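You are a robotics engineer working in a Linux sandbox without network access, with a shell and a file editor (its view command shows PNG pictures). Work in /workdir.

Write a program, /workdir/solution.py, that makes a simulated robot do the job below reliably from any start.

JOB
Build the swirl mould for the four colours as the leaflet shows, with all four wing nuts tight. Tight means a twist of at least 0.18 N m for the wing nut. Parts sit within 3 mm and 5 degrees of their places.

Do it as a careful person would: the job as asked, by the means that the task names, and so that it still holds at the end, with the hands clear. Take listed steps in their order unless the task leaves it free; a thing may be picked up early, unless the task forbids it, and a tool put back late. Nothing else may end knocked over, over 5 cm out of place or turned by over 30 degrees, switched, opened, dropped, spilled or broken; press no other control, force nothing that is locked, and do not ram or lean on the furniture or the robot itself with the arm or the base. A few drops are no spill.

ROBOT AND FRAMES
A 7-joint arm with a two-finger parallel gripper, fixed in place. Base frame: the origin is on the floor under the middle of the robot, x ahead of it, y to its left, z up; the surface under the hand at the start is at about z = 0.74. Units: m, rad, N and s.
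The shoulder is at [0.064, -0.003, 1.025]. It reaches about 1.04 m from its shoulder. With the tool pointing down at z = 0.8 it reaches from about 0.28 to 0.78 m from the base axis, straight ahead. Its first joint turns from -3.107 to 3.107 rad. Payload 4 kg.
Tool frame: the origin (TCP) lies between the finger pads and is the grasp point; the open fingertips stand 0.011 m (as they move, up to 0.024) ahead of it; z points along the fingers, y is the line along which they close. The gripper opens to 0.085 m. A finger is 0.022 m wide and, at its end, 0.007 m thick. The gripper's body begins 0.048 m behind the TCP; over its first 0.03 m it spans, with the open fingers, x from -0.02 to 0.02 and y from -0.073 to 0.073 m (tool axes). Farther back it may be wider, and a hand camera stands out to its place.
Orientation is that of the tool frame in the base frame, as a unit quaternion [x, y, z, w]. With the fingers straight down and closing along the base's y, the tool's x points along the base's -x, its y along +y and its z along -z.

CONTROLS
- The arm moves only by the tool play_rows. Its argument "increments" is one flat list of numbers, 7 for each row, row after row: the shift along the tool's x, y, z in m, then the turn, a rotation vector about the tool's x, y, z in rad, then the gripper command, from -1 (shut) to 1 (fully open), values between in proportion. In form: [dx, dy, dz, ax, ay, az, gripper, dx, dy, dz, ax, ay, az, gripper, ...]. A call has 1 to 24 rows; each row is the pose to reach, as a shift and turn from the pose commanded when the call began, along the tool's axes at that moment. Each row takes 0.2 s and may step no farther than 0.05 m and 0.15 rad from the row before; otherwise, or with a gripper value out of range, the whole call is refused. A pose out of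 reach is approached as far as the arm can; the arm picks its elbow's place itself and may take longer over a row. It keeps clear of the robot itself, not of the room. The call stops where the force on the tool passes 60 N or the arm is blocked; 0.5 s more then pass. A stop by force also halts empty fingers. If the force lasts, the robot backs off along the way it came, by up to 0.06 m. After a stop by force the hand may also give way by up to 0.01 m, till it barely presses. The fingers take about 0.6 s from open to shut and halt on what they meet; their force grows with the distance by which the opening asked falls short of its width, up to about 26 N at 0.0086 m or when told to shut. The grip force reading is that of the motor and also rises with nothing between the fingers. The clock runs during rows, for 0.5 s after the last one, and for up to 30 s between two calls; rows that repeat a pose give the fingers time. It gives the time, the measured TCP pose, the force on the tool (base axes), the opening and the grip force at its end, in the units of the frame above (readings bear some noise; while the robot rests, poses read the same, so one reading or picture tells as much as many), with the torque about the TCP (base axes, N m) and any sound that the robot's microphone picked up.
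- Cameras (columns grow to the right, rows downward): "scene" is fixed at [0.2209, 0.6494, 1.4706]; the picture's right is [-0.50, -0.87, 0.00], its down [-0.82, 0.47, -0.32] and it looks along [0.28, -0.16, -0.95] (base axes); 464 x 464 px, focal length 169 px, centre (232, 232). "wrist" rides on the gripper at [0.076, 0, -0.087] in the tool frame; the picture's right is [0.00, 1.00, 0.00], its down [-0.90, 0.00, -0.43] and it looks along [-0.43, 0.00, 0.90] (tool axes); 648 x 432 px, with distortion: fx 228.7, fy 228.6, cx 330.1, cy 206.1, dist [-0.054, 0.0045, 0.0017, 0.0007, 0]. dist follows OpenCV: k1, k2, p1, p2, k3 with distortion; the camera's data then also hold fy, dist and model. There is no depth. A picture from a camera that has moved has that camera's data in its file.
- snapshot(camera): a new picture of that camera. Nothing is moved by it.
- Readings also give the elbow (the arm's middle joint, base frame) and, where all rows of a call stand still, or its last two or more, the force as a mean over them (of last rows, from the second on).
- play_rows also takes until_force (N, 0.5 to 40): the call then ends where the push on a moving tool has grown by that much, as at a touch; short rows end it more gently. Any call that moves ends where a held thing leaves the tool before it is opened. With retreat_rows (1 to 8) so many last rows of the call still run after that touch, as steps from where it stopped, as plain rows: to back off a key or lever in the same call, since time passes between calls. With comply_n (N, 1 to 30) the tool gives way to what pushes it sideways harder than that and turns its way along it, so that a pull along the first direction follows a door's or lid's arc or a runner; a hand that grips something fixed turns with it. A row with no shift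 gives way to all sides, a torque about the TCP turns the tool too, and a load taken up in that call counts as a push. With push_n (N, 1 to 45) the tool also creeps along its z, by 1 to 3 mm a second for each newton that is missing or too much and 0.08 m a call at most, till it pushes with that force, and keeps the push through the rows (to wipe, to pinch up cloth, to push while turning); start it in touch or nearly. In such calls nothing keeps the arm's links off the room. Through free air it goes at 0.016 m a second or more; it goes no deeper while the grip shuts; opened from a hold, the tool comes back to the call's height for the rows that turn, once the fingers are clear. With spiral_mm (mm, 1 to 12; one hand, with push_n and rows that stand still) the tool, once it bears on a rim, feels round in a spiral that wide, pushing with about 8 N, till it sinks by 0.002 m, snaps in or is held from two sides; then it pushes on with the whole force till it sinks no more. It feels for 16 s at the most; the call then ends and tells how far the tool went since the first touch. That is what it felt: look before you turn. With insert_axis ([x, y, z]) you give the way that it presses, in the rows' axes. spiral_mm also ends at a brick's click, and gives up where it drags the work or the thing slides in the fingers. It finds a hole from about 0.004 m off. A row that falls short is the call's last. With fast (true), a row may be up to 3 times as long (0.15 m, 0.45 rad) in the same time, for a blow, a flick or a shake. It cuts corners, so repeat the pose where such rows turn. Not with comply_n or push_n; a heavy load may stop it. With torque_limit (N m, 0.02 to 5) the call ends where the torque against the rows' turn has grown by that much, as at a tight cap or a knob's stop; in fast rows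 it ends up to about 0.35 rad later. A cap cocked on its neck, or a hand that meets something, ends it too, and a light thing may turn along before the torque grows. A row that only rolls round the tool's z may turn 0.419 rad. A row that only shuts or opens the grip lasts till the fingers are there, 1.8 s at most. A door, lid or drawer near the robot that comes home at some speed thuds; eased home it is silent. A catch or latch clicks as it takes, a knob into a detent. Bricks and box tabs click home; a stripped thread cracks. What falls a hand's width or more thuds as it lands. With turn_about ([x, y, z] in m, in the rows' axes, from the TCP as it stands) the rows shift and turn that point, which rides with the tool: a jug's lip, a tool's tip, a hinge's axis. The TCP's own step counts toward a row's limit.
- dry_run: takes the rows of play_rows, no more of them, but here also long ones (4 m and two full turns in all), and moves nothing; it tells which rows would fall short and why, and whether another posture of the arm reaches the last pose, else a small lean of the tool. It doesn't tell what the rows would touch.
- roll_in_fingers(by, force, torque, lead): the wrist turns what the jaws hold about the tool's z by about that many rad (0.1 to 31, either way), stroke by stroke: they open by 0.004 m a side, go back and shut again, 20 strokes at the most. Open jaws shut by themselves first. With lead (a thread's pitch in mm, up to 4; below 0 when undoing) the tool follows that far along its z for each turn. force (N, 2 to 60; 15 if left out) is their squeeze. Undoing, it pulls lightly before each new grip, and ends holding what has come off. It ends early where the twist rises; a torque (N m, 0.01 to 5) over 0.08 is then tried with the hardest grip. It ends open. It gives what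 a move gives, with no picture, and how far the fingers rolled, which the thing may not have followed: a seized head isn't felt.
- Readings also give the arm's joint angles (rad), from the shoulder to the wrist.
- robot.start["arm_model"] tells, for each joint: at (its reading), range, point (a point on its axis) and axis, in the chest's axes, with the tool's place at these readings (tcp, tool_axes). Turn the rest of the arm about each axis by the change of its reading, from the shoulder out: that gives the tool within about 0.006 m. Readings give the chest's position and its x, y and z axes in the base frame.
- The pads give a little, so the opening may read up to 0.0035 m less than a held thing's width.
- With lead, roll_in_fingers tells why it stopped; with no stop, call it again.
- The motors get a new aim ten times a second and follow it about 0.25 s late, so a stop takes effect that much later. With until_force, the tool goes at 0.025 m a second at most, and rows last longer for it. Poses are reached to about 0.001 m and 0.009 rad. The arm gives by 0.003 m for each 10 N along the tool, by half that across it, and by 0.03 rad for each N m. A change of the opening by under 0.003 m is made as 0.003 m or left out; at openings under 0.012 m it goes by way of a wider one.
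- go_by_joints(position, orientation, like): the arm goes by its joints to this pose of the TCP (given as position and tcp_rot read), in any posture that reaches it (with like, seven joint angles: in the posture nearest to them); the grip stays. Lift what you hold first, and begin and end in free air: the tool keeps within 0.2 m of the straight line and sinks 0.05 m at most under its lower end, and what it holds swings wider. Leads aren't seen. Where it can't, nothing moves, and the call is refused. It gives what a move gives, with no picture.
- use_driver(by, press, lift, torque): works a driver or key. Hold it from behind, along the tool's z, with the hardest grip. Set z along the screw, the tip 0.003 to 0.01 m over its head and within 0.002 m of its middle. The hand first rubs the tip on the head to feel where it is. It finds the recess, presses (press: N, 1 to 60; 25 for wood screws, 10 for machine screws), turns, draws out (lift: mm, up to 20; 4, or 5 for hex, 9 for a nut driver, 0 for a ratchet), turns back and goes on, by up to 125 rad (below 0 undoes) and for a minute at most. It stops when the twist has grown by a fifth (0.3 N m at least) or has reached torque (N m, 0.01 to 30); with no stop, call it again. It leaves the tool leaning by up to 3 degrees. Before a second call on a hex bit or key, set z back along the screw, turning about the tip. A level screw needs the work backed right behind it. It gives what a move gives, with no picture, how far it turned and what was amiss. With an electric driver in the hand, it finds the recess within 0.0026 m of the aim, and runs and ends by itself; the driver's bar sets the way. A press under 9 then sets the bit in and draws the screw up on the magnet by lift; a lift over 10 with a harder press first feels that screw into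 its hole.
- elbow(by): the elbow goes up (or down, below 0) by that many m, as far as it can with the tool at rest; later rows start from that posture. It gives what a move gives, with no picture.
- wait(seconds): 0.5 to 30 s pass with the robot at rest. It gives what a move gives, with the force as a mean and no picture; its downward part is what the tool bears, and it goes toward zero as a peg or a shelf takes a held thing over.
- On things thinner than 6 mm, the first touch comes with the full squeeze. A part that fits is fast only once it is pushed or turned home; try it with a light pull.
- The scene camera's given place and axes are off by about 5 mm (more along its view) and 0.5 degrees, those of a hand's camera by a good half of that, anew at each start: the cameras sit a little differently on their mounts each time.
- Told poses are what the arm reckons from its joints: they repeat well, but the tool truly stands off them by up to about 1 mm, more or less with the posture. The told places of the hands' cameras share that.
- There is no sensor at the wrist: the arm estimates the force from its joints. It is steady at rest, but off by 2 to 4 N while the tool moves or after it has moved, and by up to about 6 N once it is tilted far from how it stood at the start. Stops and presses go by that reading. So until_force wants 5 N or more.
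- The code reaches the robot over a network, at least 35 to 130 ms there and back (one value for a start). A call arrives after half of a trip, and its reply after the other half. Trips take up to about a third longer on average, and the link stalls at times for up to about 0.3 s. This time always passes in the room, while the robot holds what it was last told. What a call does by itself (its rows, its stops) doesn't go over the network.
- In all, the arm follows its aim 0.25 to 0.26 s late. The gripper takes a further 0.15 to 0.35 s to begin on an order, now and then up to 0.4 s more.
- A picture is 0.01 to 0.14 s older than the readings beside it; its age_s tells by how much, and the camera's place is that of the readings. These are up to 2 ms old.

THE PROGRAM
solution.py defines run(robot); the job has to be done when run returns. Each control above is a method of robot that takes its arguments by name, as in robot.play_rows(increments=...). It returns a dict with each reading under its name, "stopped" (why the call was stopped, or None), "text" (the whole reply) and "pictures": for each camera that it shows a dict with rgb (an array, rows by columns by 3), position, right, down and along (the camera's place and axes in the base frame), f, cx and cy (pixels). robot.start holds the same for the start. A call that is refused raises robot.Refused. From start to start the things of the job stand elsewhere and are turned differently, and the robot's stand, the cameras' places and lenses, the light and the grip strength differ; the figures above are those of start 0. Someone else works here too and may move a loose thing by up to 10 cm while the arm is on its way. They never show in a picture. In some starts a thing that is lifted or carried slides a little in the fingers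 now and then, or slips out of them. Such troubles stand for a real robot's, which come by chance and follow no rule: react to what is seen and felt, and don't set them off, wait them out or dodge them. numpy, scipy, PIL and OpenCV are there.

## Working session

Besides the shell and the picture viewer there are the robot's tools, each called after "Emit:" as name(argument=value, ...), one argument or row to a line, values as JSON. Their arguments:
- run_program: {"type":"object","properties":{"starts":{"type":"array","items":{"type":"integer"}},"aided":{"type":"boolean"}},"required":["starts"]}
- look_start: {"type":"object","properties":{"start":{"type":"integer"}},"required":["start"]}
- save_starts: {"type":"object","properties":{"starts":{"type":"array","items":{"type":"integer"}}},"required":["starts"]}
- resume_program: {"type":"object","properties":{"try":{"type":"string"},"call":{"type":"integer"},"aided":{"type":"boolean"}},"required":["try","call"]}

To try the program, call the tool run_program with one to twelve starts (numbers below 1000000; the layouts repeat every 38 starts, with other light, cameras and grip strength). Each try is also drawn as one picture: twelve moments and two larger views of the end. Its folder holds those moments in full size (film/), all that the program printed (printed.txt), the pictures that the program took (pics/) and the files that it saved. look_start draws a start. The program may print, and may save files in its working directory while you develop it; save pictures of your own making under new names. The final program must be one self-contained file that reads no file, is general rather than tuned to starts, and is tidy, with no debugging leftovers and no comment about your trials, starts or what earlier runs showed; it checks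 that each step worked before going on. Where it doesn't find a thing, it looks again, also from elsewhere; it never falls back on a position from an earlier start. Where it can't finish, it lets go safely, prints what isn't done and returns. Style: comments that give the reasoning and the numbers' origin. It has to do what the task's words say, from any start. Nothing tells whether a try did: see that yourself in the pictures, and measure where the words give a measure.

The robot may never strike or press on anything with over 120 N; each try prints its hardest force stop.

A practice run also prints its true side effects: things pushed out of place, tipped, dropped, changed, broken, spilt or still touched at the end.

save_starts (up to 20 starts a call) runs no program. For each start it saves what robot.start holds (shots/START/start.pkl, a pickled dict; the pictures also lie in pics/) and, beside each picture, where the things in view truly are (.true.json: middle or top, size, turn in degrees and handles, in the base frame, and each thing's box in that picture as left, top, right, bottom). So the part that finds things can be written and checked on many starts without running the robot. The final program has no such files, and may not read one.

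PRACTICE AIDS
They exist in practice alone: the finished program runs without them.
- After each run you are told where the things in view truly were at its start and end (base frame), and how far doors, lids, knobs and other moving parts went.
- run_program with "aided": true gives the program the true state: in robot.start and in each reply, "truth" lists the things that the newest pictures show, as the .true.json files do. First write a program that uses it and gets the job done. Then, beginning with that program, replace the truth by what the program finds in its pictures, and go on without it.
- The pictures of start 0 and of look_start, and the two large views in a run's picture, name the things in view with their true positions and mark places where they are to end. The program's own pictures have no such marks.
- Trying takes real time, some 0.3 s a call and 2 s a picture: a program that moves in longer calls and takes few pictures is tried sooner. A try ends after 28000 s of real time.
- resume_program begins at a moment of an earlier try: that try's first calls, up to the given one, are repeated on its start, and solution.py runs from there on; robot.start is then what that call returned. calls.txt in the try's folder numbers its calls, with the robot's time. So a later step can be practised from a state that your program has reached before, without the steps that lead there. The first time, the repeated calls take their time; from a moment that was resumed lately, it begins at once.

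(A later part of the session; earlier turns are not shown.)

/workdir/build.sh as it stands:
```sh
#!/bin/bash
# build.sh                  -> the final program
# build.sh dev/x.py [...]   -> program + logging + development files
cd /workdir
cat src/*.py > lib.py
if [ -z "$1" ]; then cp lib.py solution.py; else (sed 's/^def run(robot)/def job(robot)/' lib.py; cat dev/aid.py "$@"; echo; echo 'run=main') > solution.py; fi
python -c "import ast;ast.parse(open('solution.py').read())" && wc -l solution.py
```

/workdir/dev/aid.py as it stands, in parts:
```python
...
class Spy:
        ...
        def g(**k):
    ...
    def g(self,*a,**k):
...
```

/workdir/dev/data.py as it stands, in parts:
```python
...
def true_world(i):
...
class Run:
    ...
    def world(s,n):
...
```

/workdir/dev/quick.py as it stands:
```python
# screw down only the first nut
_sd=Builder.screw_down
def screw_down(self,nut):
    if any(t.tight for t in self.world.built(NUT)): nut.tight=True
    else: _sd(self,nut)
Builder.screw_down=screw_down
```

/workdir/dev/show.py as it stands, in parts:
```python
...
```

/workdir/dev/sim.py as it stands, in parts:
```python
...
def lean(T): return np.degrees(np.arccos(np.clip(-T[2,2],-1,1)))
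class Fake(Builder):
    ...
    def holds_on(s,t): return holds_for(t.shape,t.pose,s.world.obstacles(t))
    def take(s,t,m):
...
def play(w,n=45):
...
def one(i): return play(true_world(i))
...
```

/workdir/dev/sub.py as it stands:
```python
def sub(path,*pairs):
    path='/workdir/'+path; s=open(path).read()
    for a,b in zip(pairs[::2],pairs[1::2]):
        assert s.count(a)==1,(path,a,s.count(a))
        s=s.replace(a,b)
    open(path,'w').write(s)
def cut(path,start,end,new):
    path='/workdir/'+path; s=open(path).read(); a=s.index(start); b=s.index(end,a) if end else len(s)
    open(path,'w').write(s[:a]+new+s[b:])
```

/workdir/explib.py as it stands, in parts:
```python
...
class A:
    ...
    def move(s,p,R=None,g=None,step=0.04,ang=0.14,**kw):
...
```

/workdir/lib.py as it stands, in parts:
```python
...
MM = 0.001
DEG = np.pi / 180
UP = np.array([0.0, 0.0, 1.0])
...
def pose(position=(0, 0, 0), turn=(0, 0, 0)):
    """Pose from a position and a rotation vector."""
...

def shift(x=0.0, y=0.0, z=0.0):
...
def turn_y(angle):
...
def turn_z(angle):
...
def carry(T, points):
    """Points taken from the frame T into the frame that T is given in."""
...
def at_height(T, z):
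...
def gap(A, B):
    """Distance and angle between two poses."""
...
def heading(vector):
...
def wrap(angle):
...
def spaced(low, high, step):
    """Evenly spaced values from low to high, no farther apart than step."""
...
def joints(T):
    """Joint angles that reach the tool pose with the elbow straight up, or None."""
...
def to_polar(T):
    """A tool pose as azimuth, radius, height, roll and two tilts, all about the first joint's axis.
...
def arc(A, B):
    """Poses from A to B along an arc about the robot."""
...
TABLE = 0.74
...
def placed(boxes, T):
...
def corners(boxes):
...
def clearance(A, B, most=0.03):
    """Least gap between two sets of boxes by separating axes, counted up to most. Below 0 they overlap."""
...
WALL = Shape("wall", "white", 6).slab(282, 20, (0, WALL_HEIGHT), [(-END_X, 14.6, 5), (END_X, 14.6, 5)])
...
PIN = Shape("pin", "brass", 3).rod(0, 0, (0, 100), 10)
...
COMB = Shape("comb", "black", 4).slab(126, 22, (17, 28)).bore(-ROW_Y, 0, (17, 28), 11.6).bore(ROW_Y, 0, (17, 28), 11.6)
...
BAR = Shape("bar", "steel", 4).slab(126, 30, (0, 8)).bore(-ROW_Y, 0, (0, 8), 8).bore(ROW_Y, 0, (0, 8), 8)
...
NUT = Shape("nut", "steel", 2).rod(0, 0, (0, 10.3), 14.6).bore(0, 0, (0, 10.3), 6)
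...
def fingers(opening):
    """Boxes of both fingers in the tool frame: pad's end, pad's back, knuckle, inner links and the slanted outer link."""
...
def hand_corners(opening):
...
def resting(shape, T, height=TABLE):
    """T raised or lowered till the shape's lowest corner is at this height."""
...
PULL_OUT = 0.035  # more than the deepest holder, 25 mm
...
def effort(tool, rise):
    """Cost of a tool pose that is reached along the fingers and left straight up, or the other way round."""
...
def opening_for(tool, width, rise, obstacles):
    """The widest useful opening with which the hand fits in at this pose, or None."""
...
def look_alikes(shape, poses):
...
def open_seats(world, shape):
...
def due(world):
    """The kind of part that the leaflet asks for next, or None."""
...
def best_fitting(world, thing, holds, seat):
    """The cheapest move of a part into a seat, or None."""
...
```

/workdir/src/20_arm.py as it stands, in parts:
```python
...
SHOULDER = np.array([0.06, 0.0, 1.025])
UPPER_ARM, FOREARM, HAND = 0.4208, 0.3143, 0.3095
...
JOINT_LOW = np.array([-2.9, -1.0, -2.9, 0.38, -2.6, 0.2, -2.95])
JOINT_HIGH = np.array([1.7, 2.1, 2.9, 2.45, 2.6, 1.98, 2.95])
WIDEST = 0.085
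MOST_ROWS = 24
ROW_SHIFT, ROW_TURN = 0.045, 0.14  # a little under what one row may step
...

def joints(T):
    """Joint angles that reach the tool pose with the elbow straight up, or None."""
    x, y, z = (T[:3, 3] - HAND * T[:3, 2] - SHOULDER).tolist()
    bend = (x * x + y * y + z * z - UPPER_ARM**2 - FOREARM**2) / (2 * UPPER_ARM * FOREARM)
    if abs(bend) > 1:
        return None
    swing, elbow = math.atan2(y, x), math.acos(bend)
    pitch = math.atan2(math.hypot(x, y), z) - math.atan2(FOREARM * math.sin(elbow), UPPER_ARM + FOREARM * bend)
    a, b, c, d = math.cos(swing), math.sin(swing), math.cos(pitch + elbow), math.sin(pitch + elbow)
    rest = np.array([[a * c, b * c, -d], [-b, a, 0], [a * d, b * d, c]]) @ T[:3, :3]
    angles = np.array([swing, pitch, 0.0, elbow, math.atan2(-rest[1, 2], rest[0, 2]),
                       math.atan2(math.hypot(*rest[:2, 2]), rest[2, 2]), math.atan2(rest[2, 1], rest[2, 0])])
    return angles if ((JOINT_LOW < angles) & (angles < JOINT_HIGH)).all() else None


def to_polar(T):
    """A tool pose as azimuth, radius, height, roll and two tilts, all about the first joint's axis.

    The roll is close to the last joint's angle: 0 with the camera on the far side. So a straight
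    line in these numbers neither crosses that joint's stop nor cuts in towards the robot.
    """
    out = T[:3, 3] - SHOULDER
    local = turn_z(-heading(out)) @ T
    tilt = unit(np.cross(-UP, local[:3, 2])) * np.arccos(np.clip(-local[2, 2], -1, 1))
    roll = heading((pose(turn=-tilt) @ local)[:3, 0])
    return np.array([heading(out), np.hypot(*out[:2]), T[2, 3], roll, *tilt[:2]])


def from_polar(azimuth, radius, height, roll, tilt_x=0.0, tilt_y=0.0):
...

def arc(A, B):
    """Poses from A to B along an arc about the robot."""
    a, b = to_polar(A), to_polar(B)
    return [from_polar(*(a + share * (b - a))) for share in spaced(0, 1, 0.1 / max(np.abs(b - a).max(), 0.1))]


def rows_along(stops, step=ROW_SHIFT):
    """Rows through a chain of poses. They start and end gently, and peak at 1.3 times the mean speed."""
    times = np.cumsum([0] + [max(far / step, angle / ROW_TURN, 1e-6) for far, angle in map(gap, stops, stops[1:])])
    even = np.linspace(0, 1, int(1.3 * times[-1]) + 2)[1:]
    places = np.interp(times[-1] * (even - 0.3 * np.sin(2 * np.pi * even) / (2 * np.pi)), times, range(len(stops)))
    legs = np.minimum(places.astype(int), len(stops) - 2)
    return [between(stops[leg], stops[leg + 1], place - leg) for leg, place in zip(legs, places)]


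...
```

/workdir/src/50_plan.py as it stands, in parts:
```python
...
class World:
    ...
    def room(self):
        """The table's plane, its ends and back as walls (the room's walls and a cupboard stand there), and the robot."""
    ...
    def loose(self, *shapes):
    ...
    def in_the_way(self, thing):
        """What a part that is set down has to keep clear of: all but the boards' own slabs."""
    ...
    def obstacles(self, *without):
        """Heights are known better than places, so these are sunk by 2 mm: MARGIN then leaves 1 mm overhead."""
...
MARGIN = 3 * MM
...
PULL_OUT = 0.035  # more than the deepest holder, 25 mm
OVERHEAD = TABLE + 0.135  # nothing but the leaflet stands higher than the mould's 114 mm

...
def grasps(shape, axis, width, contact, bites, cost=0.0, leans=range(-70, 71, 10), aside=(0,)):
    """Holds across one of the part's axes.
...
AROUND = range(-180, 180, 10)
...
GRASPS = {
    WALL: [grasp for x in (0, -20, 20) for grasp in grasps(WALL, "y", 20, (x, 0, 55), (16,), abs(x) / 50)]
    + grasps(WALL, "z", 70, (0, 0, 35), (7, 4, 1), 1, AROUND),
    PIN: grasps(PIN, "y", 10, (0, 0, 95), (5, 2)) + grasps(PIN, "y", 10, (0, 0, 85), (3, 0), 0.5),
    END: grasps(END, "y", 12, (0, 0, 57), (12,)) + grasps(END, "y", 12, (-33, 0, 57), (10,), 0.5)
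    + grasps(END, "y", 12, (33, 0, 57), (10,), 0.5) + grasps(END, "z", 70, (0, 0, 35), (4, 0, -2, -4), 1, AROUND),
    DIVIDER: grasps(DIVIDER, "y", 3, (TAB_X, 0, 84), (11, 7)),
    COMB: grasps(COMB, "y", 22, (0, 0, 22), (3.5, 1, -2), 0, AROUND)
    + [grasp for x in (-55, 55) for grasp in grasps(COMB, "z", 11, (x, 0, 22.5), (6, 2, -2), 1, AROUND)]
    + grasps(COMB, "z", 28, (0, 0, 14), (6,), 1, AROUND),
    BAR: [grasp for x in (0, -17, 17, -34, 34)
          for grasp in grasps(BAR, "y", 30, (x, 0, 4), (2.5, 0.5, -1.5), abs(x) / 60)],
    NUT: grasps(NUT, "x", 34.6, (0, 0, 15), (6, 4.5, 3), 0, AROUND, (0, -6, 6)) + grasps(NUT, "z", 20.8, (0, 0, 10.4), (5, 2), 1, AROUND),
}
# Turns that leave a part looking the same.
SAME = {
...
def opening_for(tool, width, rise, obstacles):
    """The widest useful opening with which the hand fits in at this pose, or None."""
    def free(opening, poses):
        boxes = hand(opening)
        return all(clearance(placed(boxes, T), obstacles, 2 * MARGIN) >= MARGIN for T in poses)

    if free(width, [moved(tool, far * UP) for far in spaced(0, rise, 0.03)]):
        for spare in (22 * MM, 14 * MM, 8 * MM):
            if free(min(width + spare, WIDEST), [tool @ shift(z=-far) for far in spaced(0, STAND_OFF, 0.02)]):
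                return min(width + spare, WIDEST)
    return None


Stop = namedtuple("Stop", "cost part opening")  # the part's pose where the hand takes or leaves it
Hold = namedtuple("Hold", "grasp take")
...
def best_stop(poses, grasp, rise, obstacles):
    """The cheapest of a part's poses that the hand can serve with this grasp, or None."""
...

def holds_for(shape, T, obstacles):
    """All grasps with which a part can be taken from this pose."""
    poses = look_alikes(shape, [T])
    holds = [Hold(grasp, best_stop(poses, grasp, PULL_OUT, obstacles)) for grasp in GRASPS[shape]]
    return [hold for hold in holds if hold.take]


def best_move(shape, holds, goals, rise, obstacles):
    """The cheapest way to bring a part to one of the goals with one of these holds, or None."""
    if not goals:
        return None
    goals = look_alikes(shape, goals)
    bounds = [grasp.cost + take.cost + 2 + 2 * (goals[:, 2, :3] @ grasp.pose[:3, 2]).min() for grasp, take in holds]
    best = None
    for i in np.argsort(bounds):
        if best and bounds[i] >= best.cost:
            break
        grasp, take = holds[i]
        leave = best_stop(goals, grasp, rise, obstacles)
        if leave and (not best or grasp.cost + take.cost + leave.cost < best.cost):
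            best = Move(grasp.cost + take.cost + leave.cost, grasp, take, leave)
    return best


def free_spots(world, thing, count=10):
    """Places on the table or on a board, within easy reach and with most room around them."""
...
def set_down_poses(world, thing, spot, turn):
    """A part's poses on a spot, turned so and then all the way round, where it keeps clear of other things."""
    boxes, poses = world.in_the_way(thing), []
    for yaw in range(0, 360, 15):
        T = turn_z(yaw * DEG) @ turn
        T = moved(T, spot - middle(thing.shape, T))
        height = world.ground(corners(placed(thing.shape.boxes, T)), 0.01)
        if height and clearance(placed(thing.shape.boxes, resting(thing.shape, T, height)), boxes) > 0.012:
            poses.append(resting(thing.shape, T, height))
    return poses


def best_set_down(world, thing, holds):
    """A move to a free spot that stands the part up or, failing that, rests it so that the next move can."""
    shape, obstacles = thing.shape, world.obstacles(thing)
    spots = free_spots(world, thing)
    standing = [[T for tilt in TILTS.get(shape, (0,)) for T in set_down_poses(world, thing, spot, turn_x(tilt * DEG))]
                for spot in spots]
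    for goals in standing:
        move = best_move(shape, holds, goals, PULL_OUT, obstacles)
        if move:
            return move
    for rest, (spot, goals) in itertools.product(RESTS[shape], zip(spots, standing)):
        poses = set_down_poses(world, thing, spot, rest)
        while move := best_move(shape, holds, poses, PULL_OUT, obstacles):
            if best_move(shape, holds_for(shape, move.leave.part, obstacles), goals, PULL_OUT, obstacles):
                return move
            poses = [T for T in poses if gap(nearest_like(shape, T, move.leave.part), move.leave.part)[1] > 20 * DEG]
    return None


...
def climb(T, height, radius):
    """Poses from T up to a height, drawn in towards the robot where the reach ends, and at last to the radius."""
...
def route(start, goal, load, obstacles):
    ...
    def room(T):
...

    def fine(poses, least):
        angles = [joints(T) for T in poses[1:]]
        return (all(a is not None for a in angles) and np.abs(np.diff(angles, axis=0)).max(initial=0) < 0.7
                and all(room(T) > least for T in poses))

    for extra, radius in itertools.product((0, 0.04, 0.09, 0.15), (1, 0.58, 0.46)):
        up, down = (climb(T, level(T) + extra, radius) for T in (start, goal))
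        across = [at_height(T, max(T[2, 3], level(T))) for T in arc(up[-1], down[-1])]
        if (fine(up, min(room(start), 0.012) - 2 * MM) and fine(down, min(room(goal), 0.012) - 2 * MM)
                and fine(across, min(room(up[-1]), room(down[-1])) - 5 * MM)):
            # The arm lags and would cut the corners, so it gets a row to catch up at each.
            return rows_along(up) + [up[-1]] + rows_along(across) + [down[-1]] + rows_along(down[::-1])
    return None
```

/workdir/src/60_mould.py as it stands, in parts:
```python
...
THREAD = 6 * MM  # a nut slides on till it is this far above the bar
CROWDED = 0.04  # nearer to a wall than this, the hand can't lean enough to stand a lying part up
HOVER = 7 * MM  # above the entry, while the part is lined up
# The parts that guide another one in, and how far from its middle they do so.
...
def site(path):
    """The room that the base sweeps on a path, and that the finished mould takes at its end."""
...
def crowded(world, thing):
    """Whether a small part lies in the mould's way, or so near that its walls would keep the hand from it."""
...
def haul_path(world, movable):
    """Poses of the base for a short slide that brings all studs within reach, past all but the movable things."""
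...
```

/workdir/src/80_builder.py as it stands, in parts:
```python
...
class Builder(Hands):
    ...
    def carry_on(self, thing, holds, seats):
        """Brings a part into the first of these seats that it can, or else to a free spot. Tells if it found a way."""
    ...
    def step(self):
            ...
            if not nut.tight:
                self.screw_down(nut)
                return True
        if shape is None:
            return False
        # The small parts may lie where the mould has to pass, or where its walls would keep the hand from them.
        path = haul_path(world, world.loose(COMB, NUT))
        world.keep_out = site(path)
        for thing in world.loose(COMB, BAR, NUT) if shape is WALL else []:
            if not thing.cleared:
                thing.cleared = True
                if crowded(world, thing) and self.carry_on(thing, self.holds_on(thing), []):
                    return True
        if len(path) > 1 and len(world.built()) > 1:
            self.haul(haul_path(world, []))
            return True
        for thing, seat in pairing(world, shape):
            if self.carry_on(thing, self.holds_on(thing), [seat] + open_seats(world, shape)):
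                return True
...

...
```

View /tmp/a.png

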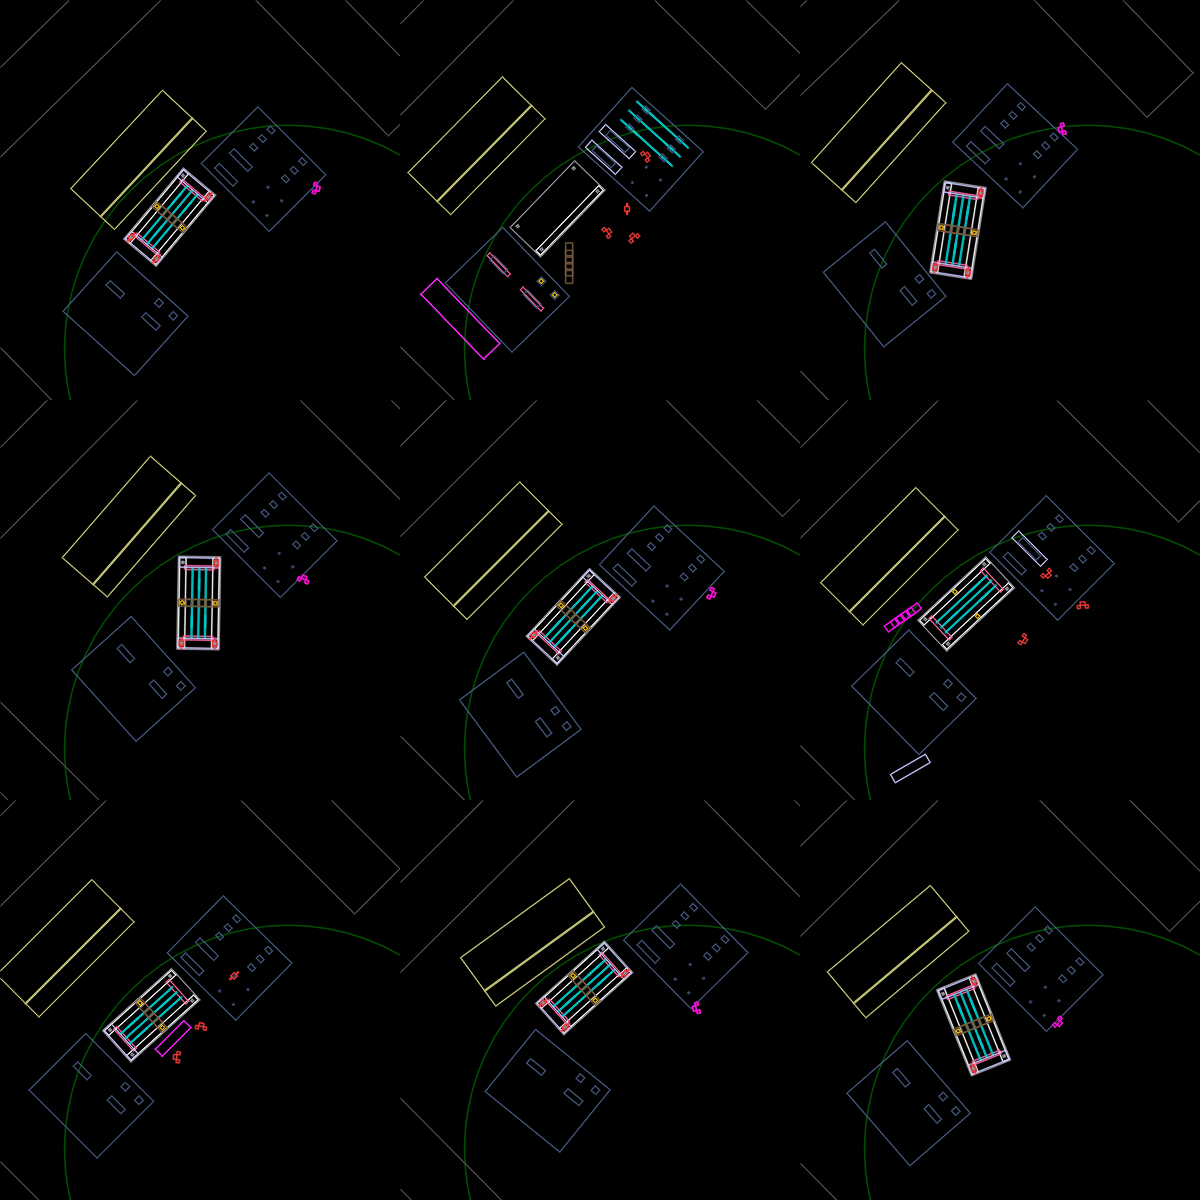

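```bash
cd /workdir/dev; cat > tmp.py <<'E'
from sub import *
sub('src/50_plan.py','(7, 4, 1), 1, AROUND','(7, 4, 1, -3, -7), 1, AROUND',
''' + grasps(NUT, "z", 20.8, (0, 0, 10.4), (5, 2), 1, AROUND),''','''
    + grasps(NUT, "z", 20.8, (0, 0, 10.4), (5, 2), 1, AROUND)
    + [grasp for y in (-4, 4) for grasp in grasps(NUT, "z", 10.3, (0, y, 5.15), (1.4, 0.4), 1, AROUND, (0, -5, 5))],''',
'''    boxes, poses = world.in_the_way(thing), []
''','''    boxes, poses = world.in_the_way(thing), []
''',
'''        if height and clearance(placed(thing.shape.boxes, resting(thing.shape, T, height)), boxes) > 0.012:
            poses.append(resting(thing.shape, T, height))
''','''        if height:
            T = resting(thing.shape, T, height)
            own = placed(thing.shape.boxes, T)
            if clearance(own, boxes) > 0.012 and clearance(own, world.keep_out[-1:], 0.1) > CROWDED:
                poses.append(T)
''','''    shape, obstacles = thing.shape, world.obstacles(thing)
    spots''','''    shape, obstacles = thing.shape, np.vstack([world.obstacles(thing), world.keep_out[-1:]])
    spots''',
'''OVERHEAD = TABLE''','''CROWDED = 0.04  # nearer to the mould than this, the hand can't lean enough to stand a lying part up
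OVERHEAD = TABLE''')
sub('src/60_mould.py',"CROWDED = 0.04  # nearer to a wall than this, the hand can't lean enough to stand a lying part up\n",'')
sub('src/80_builder.py','''        for thing in world.loose(COMB, BAR, NUT) if shape is WALL else []:
            if not thing.cleared:
                thing.cleared = True
                if crowded(world, thing) and self.carry_on(thing, self.holds_on(thing), []):
                    return True
''','''        for thing in world.loose(COMB, BAR, NUT) if shape in (WALL, PIN) else []:
            thing.cleared = thing.cleared or not crowded(world, thing)
            if not thing.cleared and holds_for(thing.shape, thing.pose, world.obstacles(thing)):
                thing.cleared = True
                if self.carry_on(thing, self.holds_on(thing), []):
                    return True
''')
E
python tmp.py; cd ..; ./build.sh dev/quick.py; cd dev; OMP_NUM_THREADS=1 timeout 570 python sim.py 2 11 14 17 20 29 30 33 35 10 5 22; cat > tmp.py <<'E'
from sim import *
print({s.name:len(g) for s,g in GRASPS.items()}, sum(abs(g.width-0.0103)<1e-4 for g in GRASPS[NUT]))
w=true_world(29); t=w.loose(COMB)[0]; w.keep_out=site(haul_path(w,w.loose(COMB,NUT)))
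print(crowded(w,t),len(holds_for(COMB,t.pose,w.obstacles(t))),sorted((round(clearance(t.boxes,x.boxes,0.1)*1000),x.shape.name) for x in w.things if x is not t)[:4])
E
OMP_NUM_THREADS=1 python tmp.py
```

```text
2043 solution.py
2 cs10/19 ns40/32 ns30/42 nR0/0 ns20/52 17s
11 cs0/27 ns30/42 H75,0 !no wall is found that can be taken [1] 10s
14 nR10/10 H105,48 d20/20 ns30/42 ns30/42 !no nut is found that can be taken [1] 21s
17 H36,2 d30/30 ns20/52 nR0/0 ns10/62 ns10/62 nR0/0 ns10/62 23s
20 bs0/0 w20/20 nR0/0 ns10/62 ns10/62 !no nut is found that can be taken [0] 12s
29 bs10/10 !no comb is found that can be taken [1] 6s
30 H14,11 ns30/42 ns40/32 !no nut is found that can be taken [0] 13s
33 d20/20 nR0/0 ns40/32 ns40/32 ns30/42 15s
35 ns40/32 H24,0 cs0/63!R2 c0/0!R1 nR0/0 ns10/62 ns30/42 !no nut is found that can be taken [0] 17s
10 bs10/10 ns10/62 cs10/63!R2 c0/0!R1 ns20/52 nR10/10 ns10/62 17s
5 bs0/0 ns10/62 H115,4 w40/40 d20/20 ns20/52!R2 nR0/0 ns30/42 ns30/42 22s
22 nR0/0 nR0/0 ns40/32 nR10/10 ns20/52 ns40/32!R1 21s
{'wall': 228, 'pin': 120, 'end': 370, 'divider': 52, 'comb': 540, 'bar': 432, 'nut': 916} 128
False 0 [(19, 'base'), (32, 'wall board'), (50, 'leaflet'), (74, 'end')]
```

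```bash
cd /workdir/dev; cat > tmp.py <<'E'
from sim import *
from collections import Counter
def why(w,t):
    c=Counter(); ob=w.obstacles(t)
    for g in GRASPS[t.shape]:
        for P in look_alikes(t.shape,[t.pose]):
            T=P@g.pose
            if carry(T,hand_corners(g.width))[:,2].min()<TABLE or T[2,2]>0.05: continue
            if effort(T,PULL_OUT)==np.inf: c[round(g.width*1000),'reach']+=1; continue
            bad=[x.shape.name for x in w.things if x is not t and not opening_for(T,g.width,PULL_OUT,placed(x.boxes,shift(z=-0.002)))]+([] if opening_for(T,g.width,PULL_OUT,placed(w.room,shift(z=-0.002))) else ['room'])
            c[round(g.width*1000),tuple(bad)]+=1
    print(c, 'angle to radial',round(wrap(heading(t.pose[:3,0])-to_polar(pose(t.pose[:3,3]))[0])/DEG))
for i in (29,11,14):
    w=true_world(i)
    if i!=29: play(w)
    t=w.loose(COMB if i==29 else due(w))[0]; print(i,len(holds_for(t.shape,t.pose,w.obstacles(t)))); why(w,t)
E
OMP_NUM_THREADS=1 python tmp.py
```

```text
29 0
Counter({(22, 'reach'): 84, (22, ('base',)): 72}) angle to radial -110
11 20
Counter({(70, 'reach'): 96, (70, ('wall board',)): 32, (70, ()): 20}) angle to radial -41
14 0
Counter({(10, 'reach'): 86, (35, ('divider board',)): 62, (35, ('divider board', 'room')): 54, (35, 'reach'): 40, (10, ('divider board',)): 26, (21, 'reach'): 20, (21, ('divider board',)): 6, (21, ('divider board', 'room')): 2}) angle to radial 6
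```

```bash
cd /workdir/dev; cat > tmp.py <<'E'
from sub import *
cut('src/50_plan.py','def holds_for(','def best_move','''def holds_for(shape, T, obstacles):
    """All grasps with which a part can be taken from this pose; if there are none, those that just graze something."""
    poses = look_alikes(shape, [T])
    for graze in (0, MARGIN):
        slim = obstacles.copy()
        slim[:, 4] -= np.minimum(graze * (np.abs(slim[:, :3, 2]) < 0.5), slim[:, 4])
        holds = [Hold(grasp, best_stop(poses, grasp, PULL_OUT, slim)) for grasp in GRASPS[shape]]
        holds = [Hold(grasp, take._replace(cost=take.cost + graze / MM)) for grasp, take in holds if take]
        if holds:
            break
    return holds


''')
sub('src/50_plan.py','''    COMB: grasps(COMB, "y", 22, (0, 0, 22), (3.5, 1, -2), 0, AROUND)
''','''    COMB: grasps(COMB, "y", 22, (0, 0, 22), (3.5, 1, -2), 0, AROUND)
    + [grasp for x in (-32, 32) for grasp in grasps(COMB, "y", 22, (x, 0, 22), (3.5,), 0.5)]
''')
E
python tmp.py; cd ..; ./build.sh dev/quick.py; cd dev; OMP_NUM_THREADS=1 timeout 570 python sim.py 14 29; cat > tmp.py <<'E'
from sim import *
w=true_world(11); play(w); t=w.loose(WALL)[0]; ob=np.vstack([w.obstacles(t),w.keep_out[-1:]])
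hs=holds_for(WALL,t.pose,w.obstacles(t))
print([(round(lean(h.take.part@h.grasp.pose)),round(h.take.cost,1),np.round(h.grasp.pose[:3,2],1).tolist(),np.round(h.grasp.pose[:3,0],1).tolist()) for h in hs if lean(h.take.part@h.grasp.pose)>25])
for spot in free_spots(w,t):
    P=set_down_poses(w,t,spot,turn_y(np.pi/2)); G=set_down_poses(w,t,spot,np.eye(4)); m=best_move(WALL,hs,P,PULL_OUT,ob)
    print(np.round(to_polar(pose(spot))[:2],2),len(P),len(G),m and (round(m.cost,1),round(lean(m.leave.part@m.grasp.pose)),len(holds_for(WALL,m.leave.part,ob))))
E
OMP_NUM_THREADS=1 python tmp.py
```

```text
2050 solution.py
14 nR10/10 H105,48 d20/20 nR0/0 ns40/32 ns30/42 ns30/42 23s
29 cs20/25 bs0/0 ns10/62 ns20/52 nR0/0 ns10/62 !no nut is found that can be taken [0] 15s
[(30, np.float64(1.0), [-0.5, -0.9, 0.0], [0.9, -0.5, 0.0]), (30, np.float64(1.0), [-0.5, -0.9, 0.0], [-0.9, 0.5, 0.0]), (30, np.float64(1.0), [0.5, -0.9, 0.0], [0.9, 0.5, -0.0]), (30, np.float64(1.0), [0.5, -0.9, 0.0], [-0.9, -0.5, 0.0])]
[1.44 0.54] 18 0 (np.float64(3.6), 70, 62)
[1.36 0.6 ] 24 0 (np.float64(3.5), 70, 65)
[1.59 0.6 ] 10 0 (np.float64(3.4), 70, 72)
[1.7  0.64] 10 0 None
[0.42 0.48] 14 0 (np.float64(3.4), 70, 108)
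[1.51 0.66] 10 0 (np.float64(3.4), 70, 62)
[1.29 0.66] 24 0 (np.float64(3.4), 70, 69)
[0.77 0.46] 14 0 (np.float64(3.5), 70, 88)
[1.11 0.56] 0 0 None
[0.26 0.54] 4 0 (np.float64(3.4), 70, 96)
```

```bash
cd /workdir/dev; cat > tmp.py <<'E'
from sub import *
sub('src/50_plan.py','''def best_set_down(world, thing, holds):
    """A move to a free spot that stands the part up or, failing that, rests it so that the next move can."""''','''def best_set_down(world, thing, holds):
    """A move to a free spot that stands the part up or, failing that, rests it so that the next move can stand or fit it."""''',
'''            if best_move(shape, holds_for(shape, move.leave.part, obstacles), goals, PULL_OUT, obstacles):
''','''            then = holds_for(shape, move.leave.part, obstacles)
            if best_move(shape, then, goals, PULL_OUT, obstacles) or any(best_fitting(world, thing, then, seat) for seat in open_seats(world, shape)):
''')
E
python tmp.py; cd ..; ./build.sh dev/quick.py; cd dev; cat > tmp.py <<'E'
from sim import *
import sim
_r=route
def rt(start,goal,load,ob):
    o=_r(start,goal,load,ob)
    if not o:
        print('FAIL',np.round(to_polar(start),2),np.round(to_polar(goal),2),joints(start),joints(goal))
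        level=lambda T:T[2, 3] + OVERHEAD - corners(placed(load, T))[:, 2].min()
        up,down=(climb(T,level(T),1) for T in (start,goal)); ac=[at_height(T, max(T[2, 3], level(T))) for T in arc(up[-1], down[-1])]
        for L in (up,down,ac): print('  ',''.join('x' if joints(T) is None else '.' for T in L),[round(clearance(placed(load,T),ob,0.02)*1000) for T in L])
    return o
sim.route=rt
for i in (11,10,5,22): print(i,one(i))
E
OMP_NUM_THREADS=1 python tmp.py
```

```text
2051 solution.py
11 cs0/27 ns30/42 H75,0 wR20/70 w50/40 d20/20 ns30/42 ns40/32 nR0/0 ns30/42 23s
FAIL [ 1.49  0.62  0.81 -0.65 -0.11 -0.14] [ 1.49  0.49  0.82  2.29  0.8  -0.77] [ 1.546  0.861  0.     1.33   0.155  0.824 -0.806] [ 0.902  0.944  0.     2.129 -1.72   1.096 -1.735]
   ....... [20, 20, 20, 20, 20, 20, 20]
   ....... [20, 20, 20, 20, 20, 20, 20]
   .......................xx...... [20, 20, 20, 20, 20, 20, 20, 20, 20, 20, 20, 20, 20, 20, 20, 20, 20, 20, 20, 20, 20, 20, 20, 20, 20, 20, 20, 20, 20, 20, 20]
FAIL [ 1.4   0.46  0.81  2.37  0.86 -0.7 ] [ 1.42  0.54  0.85 -0.9   0.    0.  ] [ 0.754  0.966  0.     2.143 -1.589  1.106 -1.696] [ 1.422  0.721  0.     1.462 -0.     0.958 -0.898]
   ........ [12, 20, 20, 20, 20, 20, 20, 20]
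   ..... [20, 20, 20, 20, 20]
   .......xx......................... [20, 20, 20, 20, 20, 20, 20, 20, 20, 20, 20, 20, 20, 20, 20, 20, 20, 20, 20, 20, 20, 20, 20, 20, 20, 20, 20, 20, 20, 20, 20, 20, 20, 20]
10 bs10/10 ns10/62 cs10/63!R2 c0/0!R1 ns20/52 nR10/10 ns10/62 16s
FAIL [-0.42  0.62  0.81 -3.04  0.04 -0.35] [ 0.7   0.6   0.81 -1.48 -0.9  -0.08] [-0.44   0.767  0.     1.606 -0.105  0.424 -2.928] [ 1.096  1.147  0.     1.115  0.874  1.363 -2.294]
   ....... [20, 20, 20, 20, 20, 20, 20]
   ....... [20, 20, 20, 20, 20, 20, 20]
   .xxxxx........... [20, 20, 20, 20, 20, 20, 20, 20, 20, 19, 19, 20, 20, 20, 20, 20, 20]
5 bs0/0 ns10/62 H115,4 w40/40 d20/20 ns20/52!R2 nR0/0 ns30/42 ns30/42 22s
FAIL [ 0.81  0.64  0.93 -1.16  0.    0.  ] [-0.29  0.57  0.81 -1.28  0.67  0.2 ] [ 0.807  0.9    0.     0.82  -0.     1.421 -1.156] [-0.588  1.142  0.     0.928 -0.565  1.517 -0.821]
   ... [20, 20, 20]
   ....... [20, 20, 20, 20, 20, 20, 20]
   ............. [20, 20, 20, 20, 20, 20, 20, 20, 20, 16, -22, -1, 20]
22 nR0/0 nR0/0 ns40/32 nR10/10 ns20/52 ns40/32!R1 21s
```

```bash
cd /workdir/dev; cat > tmp.py <<'E'
from sub import *
sub('src/20_arm.py','''def joints(T):
    """Joint angles that reach the tool pose with the elbow straight up, or None."""''','''def joints(T, slack=0.0):
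    """Joint angles that reach the tool pose with the elbow straight up, or None."""''',
'''    return angles if ((JOINT_LOW < angles) & (angles < JOINT_HIGH)).all() else None
''','''    return angles if ((JOINT_LOW - slack < angles) & (angles < JOINT_HIGH + slack)).all() else None


def tool_at(angles):
    swing, pitch, _, elbow, twist, bend, roll = angles
    return (pose(SHOULDER, swing * UP) @ turn_y(pitch) @ shift(z=UPPER_ARM) @ turn_y(elbow) @ shift(z=FOREARM)
            @ turn_z(-twist) @ turn_y(bend) @ turn_z(np.pi / 2 - roll) @ shift(z=HAND))
''','''    The roll is close to the last joint's angle: 0 with the camera on the far side. So a straight
    line in these numbers neither crosses that joint's stop nor cuts in towards the robot.
''','''    The roll is close to the last joint's angle: 0 with the camera on the far side.
''')
E
python tmp.py; cd ..; ./build.sh dev/quick.py; cd dev; cat > tmp.py <<'E'
from data import *
T=from_polar(0.3,0.55,0.9,0.7,0.3,0.2); a=joints(T); print(a)
swing,pitch,_,elbow,twist,bend,roll=a
for s1,s2,off in itertools.product((1,-1),(1,-1),(0,np.pi/2,np.pi,-np.pi/2)):
    F=pose(SHOULDER, swing * UP) @ turn_y(pitch) @ shift(z=UPPER_ARM) @ turn_y(elbow) @ shift(z=FOREARM)@ turn_z(s1*twist) @ turn_y(bend) @ turn_z(off+s2*roll) @ shift(z=HAND)
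    if max(gap(F,T))<0.02: print(s1,s2,off,gap(F,T))
E
OMP_NUM_THREADS=1 python tmp.py
```

```text
2056 solution.py
[ 0.152  0.87   0.     1.047 -0.266  1.476  0.907]
-1 -1 3.141592653589793 (np.float64(2.5438405243138006e-16), np.float64(3.0259254267002964e-16))
```

```bash
cd /workdir/dev; cat > tmp.py <<'E'
from sub import *
sub('src/20_arm.py','turn_z(np.pi / 2 - roll)','turn_z(np.pi - roll)')
cut('src/20_arm.py','def arc(A, B):','def rows_along','''def arc(A, B):
    """Poses from A to B with all joints turning evenly, so that none meets its stop."""
    a, b = joints(A, SLACK), joints(B, SLACK)
    return [tool_at(a + share * (b - a)) for share in spaced(0, 1, 0.1 / max(np.abs(b - a).max(), 0.1))]


''')
sub('src/20_arm.py','WIDEST = 0.085\n','SLACK = 0.06  # on its way the arm may go this much nearer to the stops\nWIDEST = 0.085\n')
cut('src/50_plan.py','    def fine(poses','    return None\n\n','''    def fine(poses, least):
        angles = [joints(T, SLACK) for T in poses[1:]]
        return (all(a is not None for a in angles) and np.abs(np.diff(angles, axis=0)).max(initial=0) < 0.7
                and all(room(T) > least for T in poses))

    for extra, radius in itertools.product((0, 0.04, 0.09, 0.15, 0.22), (1, 0.58, 0.46)):
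        up, down = (climb(T, level(T) + extra, radius) for T in (start, goal))
        if fine(up, min(room(start), 0.012) - 2 * MM) and fine(down, min(room(goal), 0.012) - 2 * MM):
            across = [at_height(T, max(T[2, 3], level(T))) for T in arc(up[-1], down[-1])]
            if fine(across, min(room(up[-1]), room(down[-1])) - 5 * MM):
                # The arm lags and would cut the corners, so it gets a row to catch up at each.
                return rows_along(up) + [up[-1]] + rows_along(across) + [down[-1]] + rows_along(down[::-1])
''')
E
python tmp.py; cd ..; ./build.sh dev/quick.py; cd dev;  OMP_NUM_THREADS=1 timeout 570 python sim.py | grep -v '\[0\]'
```

```text
2057 solution.py
0 bs0/0 ns30/42 H35,3 ns30/42 ns30/42 ns10/62 21s
1 cs0/16 bs0/0 nR10/10 H75,0 w20/20 ns30/42 ns30/42 ns10/62 ns10/62 27s
2 ns40/32 ns30/42 nR0/0 ns20/52 18s
3 bs20/20 H15,4 b20/20 nR20/20 ns20/52 nR0/0 ns10/62 ns40/32 nR10/10 ns20/52 24s
4 H55,4 ns30/42 ns30/42 nR0/0 ns20/52 19s
5 bs0/0 ns10/62 H115,4 w40/40 d20/20 ns20/52 nR0/0 ns30/42 ns30/42 22s
6 ns30/42 H47,4 w20/20 d20/20 nR20/20 ns20/52 ns20/52 18s
7 cs0/16 bs0/0 nR10/10 H65,6 w20/20 d20/20 ns30/42 ns40/32 ns20/52 23s
8 bs0/0 H75,7 w20/20 ns30/42 ns20/52 ns40/32 ns50/30 18s
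9 bs0/0 nR0/0 ns30/42 ns30/42 ns40/32 16s
10 bs10/10 ns10/62 cs10/63 ns20/52 nR10/10 ns10/62 17s
11 cs0/27 ns30/42 H75,0 wR20/70 w50/40!R1 d20/20 ns30/42 ns40/32 nR0/0 ns30/42 23s
12 d20/20 nR0/0 ns40/32 ns30/42 nR20/20 ns40/32 ns20/52 20s
13 nR0/0 c20/20 ns30/42 ns40/32 ns30/42 ns40/32 21s
14 nR10/10 H105,48 d20/20 nR0/0 ns40/32 ns30/42 ns30/42 23s
17 H36,2 d30/30 ns20/52 nR0/0 ns10/62 ns10/62 nR0/0 ns10/62 23s
18 bs0/0 ns20/52 ns40/32 ns40/32 15s
19 cs0/16 H29,8 d30/30 ns40/32 ns40/32 ns40/32 14s
22 nR0/0 nR0/0 ns40/32 nR10/10 ns20/52 ns40/32 20s
28 nR30/30 ns40/32 ns30/42 ns30/42 nR30/30 ns30/42 21s
31 cs10/10 H65,7 w20/20 d20/20 d30/30 nR0/0 ns30/42 nR0/0 ns10/62 ns20/52 nR20/20 ns30/42 26s
33 d20/20 nR0/0 ns40/32 ns40/32 ns30/42 15s
```

```bash
cd /workdir/dev; cat > tmp.py <<'E'
from sub import *
sub('src/50_plan.py','''    for extra, radius in itertools.product((0, 0.04, 0.09, 0.15, 0.22), (1, 0.58, 0.46)):
        up, down = (climb(T, level(T) + extra, radius) for T in (start, goal))
''','''    def rise(T):
        """Up from either end; beside something tall, first back along the fingers."""
        for back in (0, 0.03, 0.06):
            poses = [T] + climb(T @ shift(z=-back), level(T) + extra, radius)
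            if fine(poses, min(room(T), 0.012) - 2 * MM):
                return poses
        return None

    for extra, radius in itertools.product((0, 0.04, 0.09, 0.15, 0.22), (1, 0.58, 0.46)):
        up, down = rise(start), rise(goal)
''','''        if fine(up, min(room(start), 0.012) - 2 * MM) and fine(down, min(room(goal), 0.012) - 2 * MM):
''','''        if up and down:
''','''        angles = [joints(T, SLACK) for T in poses[1:]]
''','''        angles = [joints(T, SLACK) for T in poses[2:]]
''')
E
python tmp.py; cd ..; ./build.sh dev/full.py; cd dev;  OMP_NUM_THREADS=1 timeout 570 python sim.py 11 10
```

```text
2060 solution.py
11 cs0/27 ns30/42 H75,0 wR20/70 w50/40!R1 d20/20 ns30/42 ns40/32 nR0/0 ns30/42 23s
10 bs10/10 ns10/62 cs10/63 ns20/52 nR10/10 ns10/62 17s
```

```bash
cd /workdir/dev; cat > tmp.py <<'E'
from sub import *
sub('src/50_plan.py','poses = [T] + climb(T @ shift(z=-back), level(T) + extra, radius)','poses = [T][:back > 0] + climb(T @ shift(z=-back), level(T) + extra, radius)','poses[2:]]','poses[1:]]')
E
python tmp.py; cd ..; ./build.sh dev/full.py; cd dev; cat > tmp.py <<'E'
from sim import *
import sim
_r=route
def rt(start,goal,load,ob):
    o=_r(start,goal,load,ob)
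    if not o:
        print('FAIL',np.round(to_polar(start),2),np.round(to_polar(goal),2),joints(start),joints(goal))
        level=lambda T:T[2, 3] + OVERHEAD - corners(placed(load, T))[:, 2].min()
        for ex in (0,0.15):
          up,down=(climb(T,level(T)+ex,1) for T in (start,goal)); ac=[at_height(T, max(T[2, 3], level(T))) for T in arc(up[-1], down[-1])] if joints(up[-1]) is not None and joints(down[-1]) is not None else []
          for L in (up,down,ac): print('  ',''.join('x' if joints(T) is None else '.' for T in L),[round(clearance(placed(load,T),ob,0.02)*1000) for T in L])
    return o
sim.route=rt
for i in (11,): print(i,one(i))
E
OMP_NUM_THREADS=1 python tmp.py
```

```text
2060 solution.py
FAIL [ 1.24  0.58  0.92  1.38  1.2  -0.23] [ 1.4   0.53  0.93  2.79 -0.3  -0.82] [ 0.74   1.054  0.     1.252 -1.111  1.552  2.356] [1.661 0.421 0.    2.23  2.085 0.532 0.565]
   ... [20, 20, 20]
   ... [13, 13, 13]
   ................................. [20, 20, 20, 20, 20, 20, 20, 20, 20, 20, 20, 20, 20, 20, 20, 20, 20, 20, 20, 20, 20, 20, 20, 20, 20, 20, 20, 20, 20, 13, 1, -3, 13]
   ......... [20, 20, 20, 20, 20, 20, 20, 20, 20]
   ......... [13, 13, 13, 13, 13, 13, 13, 20, 20]
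   ......................... [20, 20, 20, 18, 19, 20, 20, 20, 20, 20, 20, 20, 20, 20, 20, 20, 20, 20, 20, 20, 20, 16, 11, 9, 20]
11 cs0/27 ns30/42 H75,0 wR20/70 w50/40!R1 d20/20 ns30/42 ns40/32 nR0/0 ns30/42 25s
```

```bash
cd /workdir/dev; cat > tmp2.py <<'E'
from sub import *
cut('src/50_plan.py','    def rise(T):','            across =','''    # Beside something tall, the hand first has to draw back along its fingers.
    for back, extra, radius in itertools.product((0, 2, 4), (0, 0.04, 0.09, 0.15, 0.2), (1, 0.58, 0.46)):
        up, down = ([T @ shift(z=-0.03 * i) for i in range(back)] + climb(T @ shift(z=-0.03 * back), level(T) + extra, radius)
                    for T in (start, goal))
        if fine(up, min(room(start), 0.012) - 2 * MM) and fine(down, min(room(goal), 0.012) - 2 * MM):
''')
E
python tmp2.py; cd ..; ./build.sh dev/full.py; cd dev; OMP_NUM_THREADS=1 python tmp.py
```

```text
2054 solution.py
FAIL [ 1.24  0.58  0.92  1.38  1.2  -0.23] [ 1.4   0.53  0.93  2.79 -0.3  -0.82] [ 0.74   1.054  0.     1.252 -1.111  1.552  2.356] [1.661 0.421 0.    2.23  2.085 0.532 0.565]
   ... [20, 20, 20]
   ... [13, 13, 13]
   ................................. [20, 20, 20, 20, 20, 20, 20, 20, 20, 20, 20, 20, 20, 20, 20, 20, 20, 20, 20, 20, 20, 20, 20, 20, 20, 20, 20, 20, 20, 13, 1, -3, 13]
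   ......... [20, 20, 20, 20, 20, 20, 20, 20, 20]
   ......... [13, 13, 13, 13, 13, 13, 13, 20, 20]
   ......................... [20, 20, 20, 18, 19, 20, 20, 20, 20, 20, 20, 20, 20, 20, 20, 20, 20, 20, 20, 20, 20, 16, 11, 9, 20]
11 cs0/27 ns30/42 H75,0 wR20/70 w50/40!R1 d20/20 ns30/42 ns40/32 nR0/0 ns30/42 23s
```

```bash
cd /workdir/dev; cat > tmp2.py <<'E'
from sub import *
cut('src/20_arm.py','def arc(A, B):','def rows_along','''def arc(A, B, bulge=0.0):
    """Poses from A to B with all joints turning evenly, so that none meets its stop. A bulge is added halfway."""
    a, b = joints(A, SLACK), joints(B, SLACK)
    shares = spaced(0, 1, 0.1 / max((np.abs(b - a) + np.pi * np.abs(bulge)).max(), 0.1))
    return [tool_at(a + share * (b - a) + np.sin(np.pi * share) * bulge) for share in shares]


''')
cut('src/50_plan.py','    # Beside something tall','    return None\n\n','''    # Beside something tall, the hand may have to draw back along its fingers first, or to go round it.
    bulges = np.random.default_rng(0).normal(size=(12, 7)) * (0.1, 0.15, 0, 0.2, 0.3, 0.3, 0.3)
    for bulge, back, extra, radius in itertools.product([0, *bulges], (0, 2), (0, 0.04, 0.09, 0.16), (1, 0.58, 0.46)):
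        up, down = ([T @ shift(z=-0.03 * i) for i in range(back)] + climb(T @ shift(z=-0.03 * back), level(T) + extra, radius)
                    for T in (start, goal))
        if fine(up, min(room(start), 0.012) - 2 * MM) and fine(down, min(room(goal), 0.012) - 2 * MM):
            across = [at_height(T, max(T[2, 3], level(T))) for T in arc(up[-1], down[-1], bulge)]
            if fine(across, min(room(up[-1]), room(down[-1])) - 5 * MM):
                # The arm lags and would cut the corners, so it gets a row to catch up at each.
                return rows_along(up) + [up[-1]] + rows_along(across) + [down[-1]] + rows_along(down[::-1])
''')
E
python tmp2.py; cd ..; ./build.sh dev/full.py; cd dev; OMP_NUM_THREADS=1 python tmp.py
```

```text
2056 solution.py
11 cs0/27 ns30/42 H75,0 wR20/70 w50/40 d20/20 ns30/42 ns40/32 nR0/0 ns30/42 24s
```

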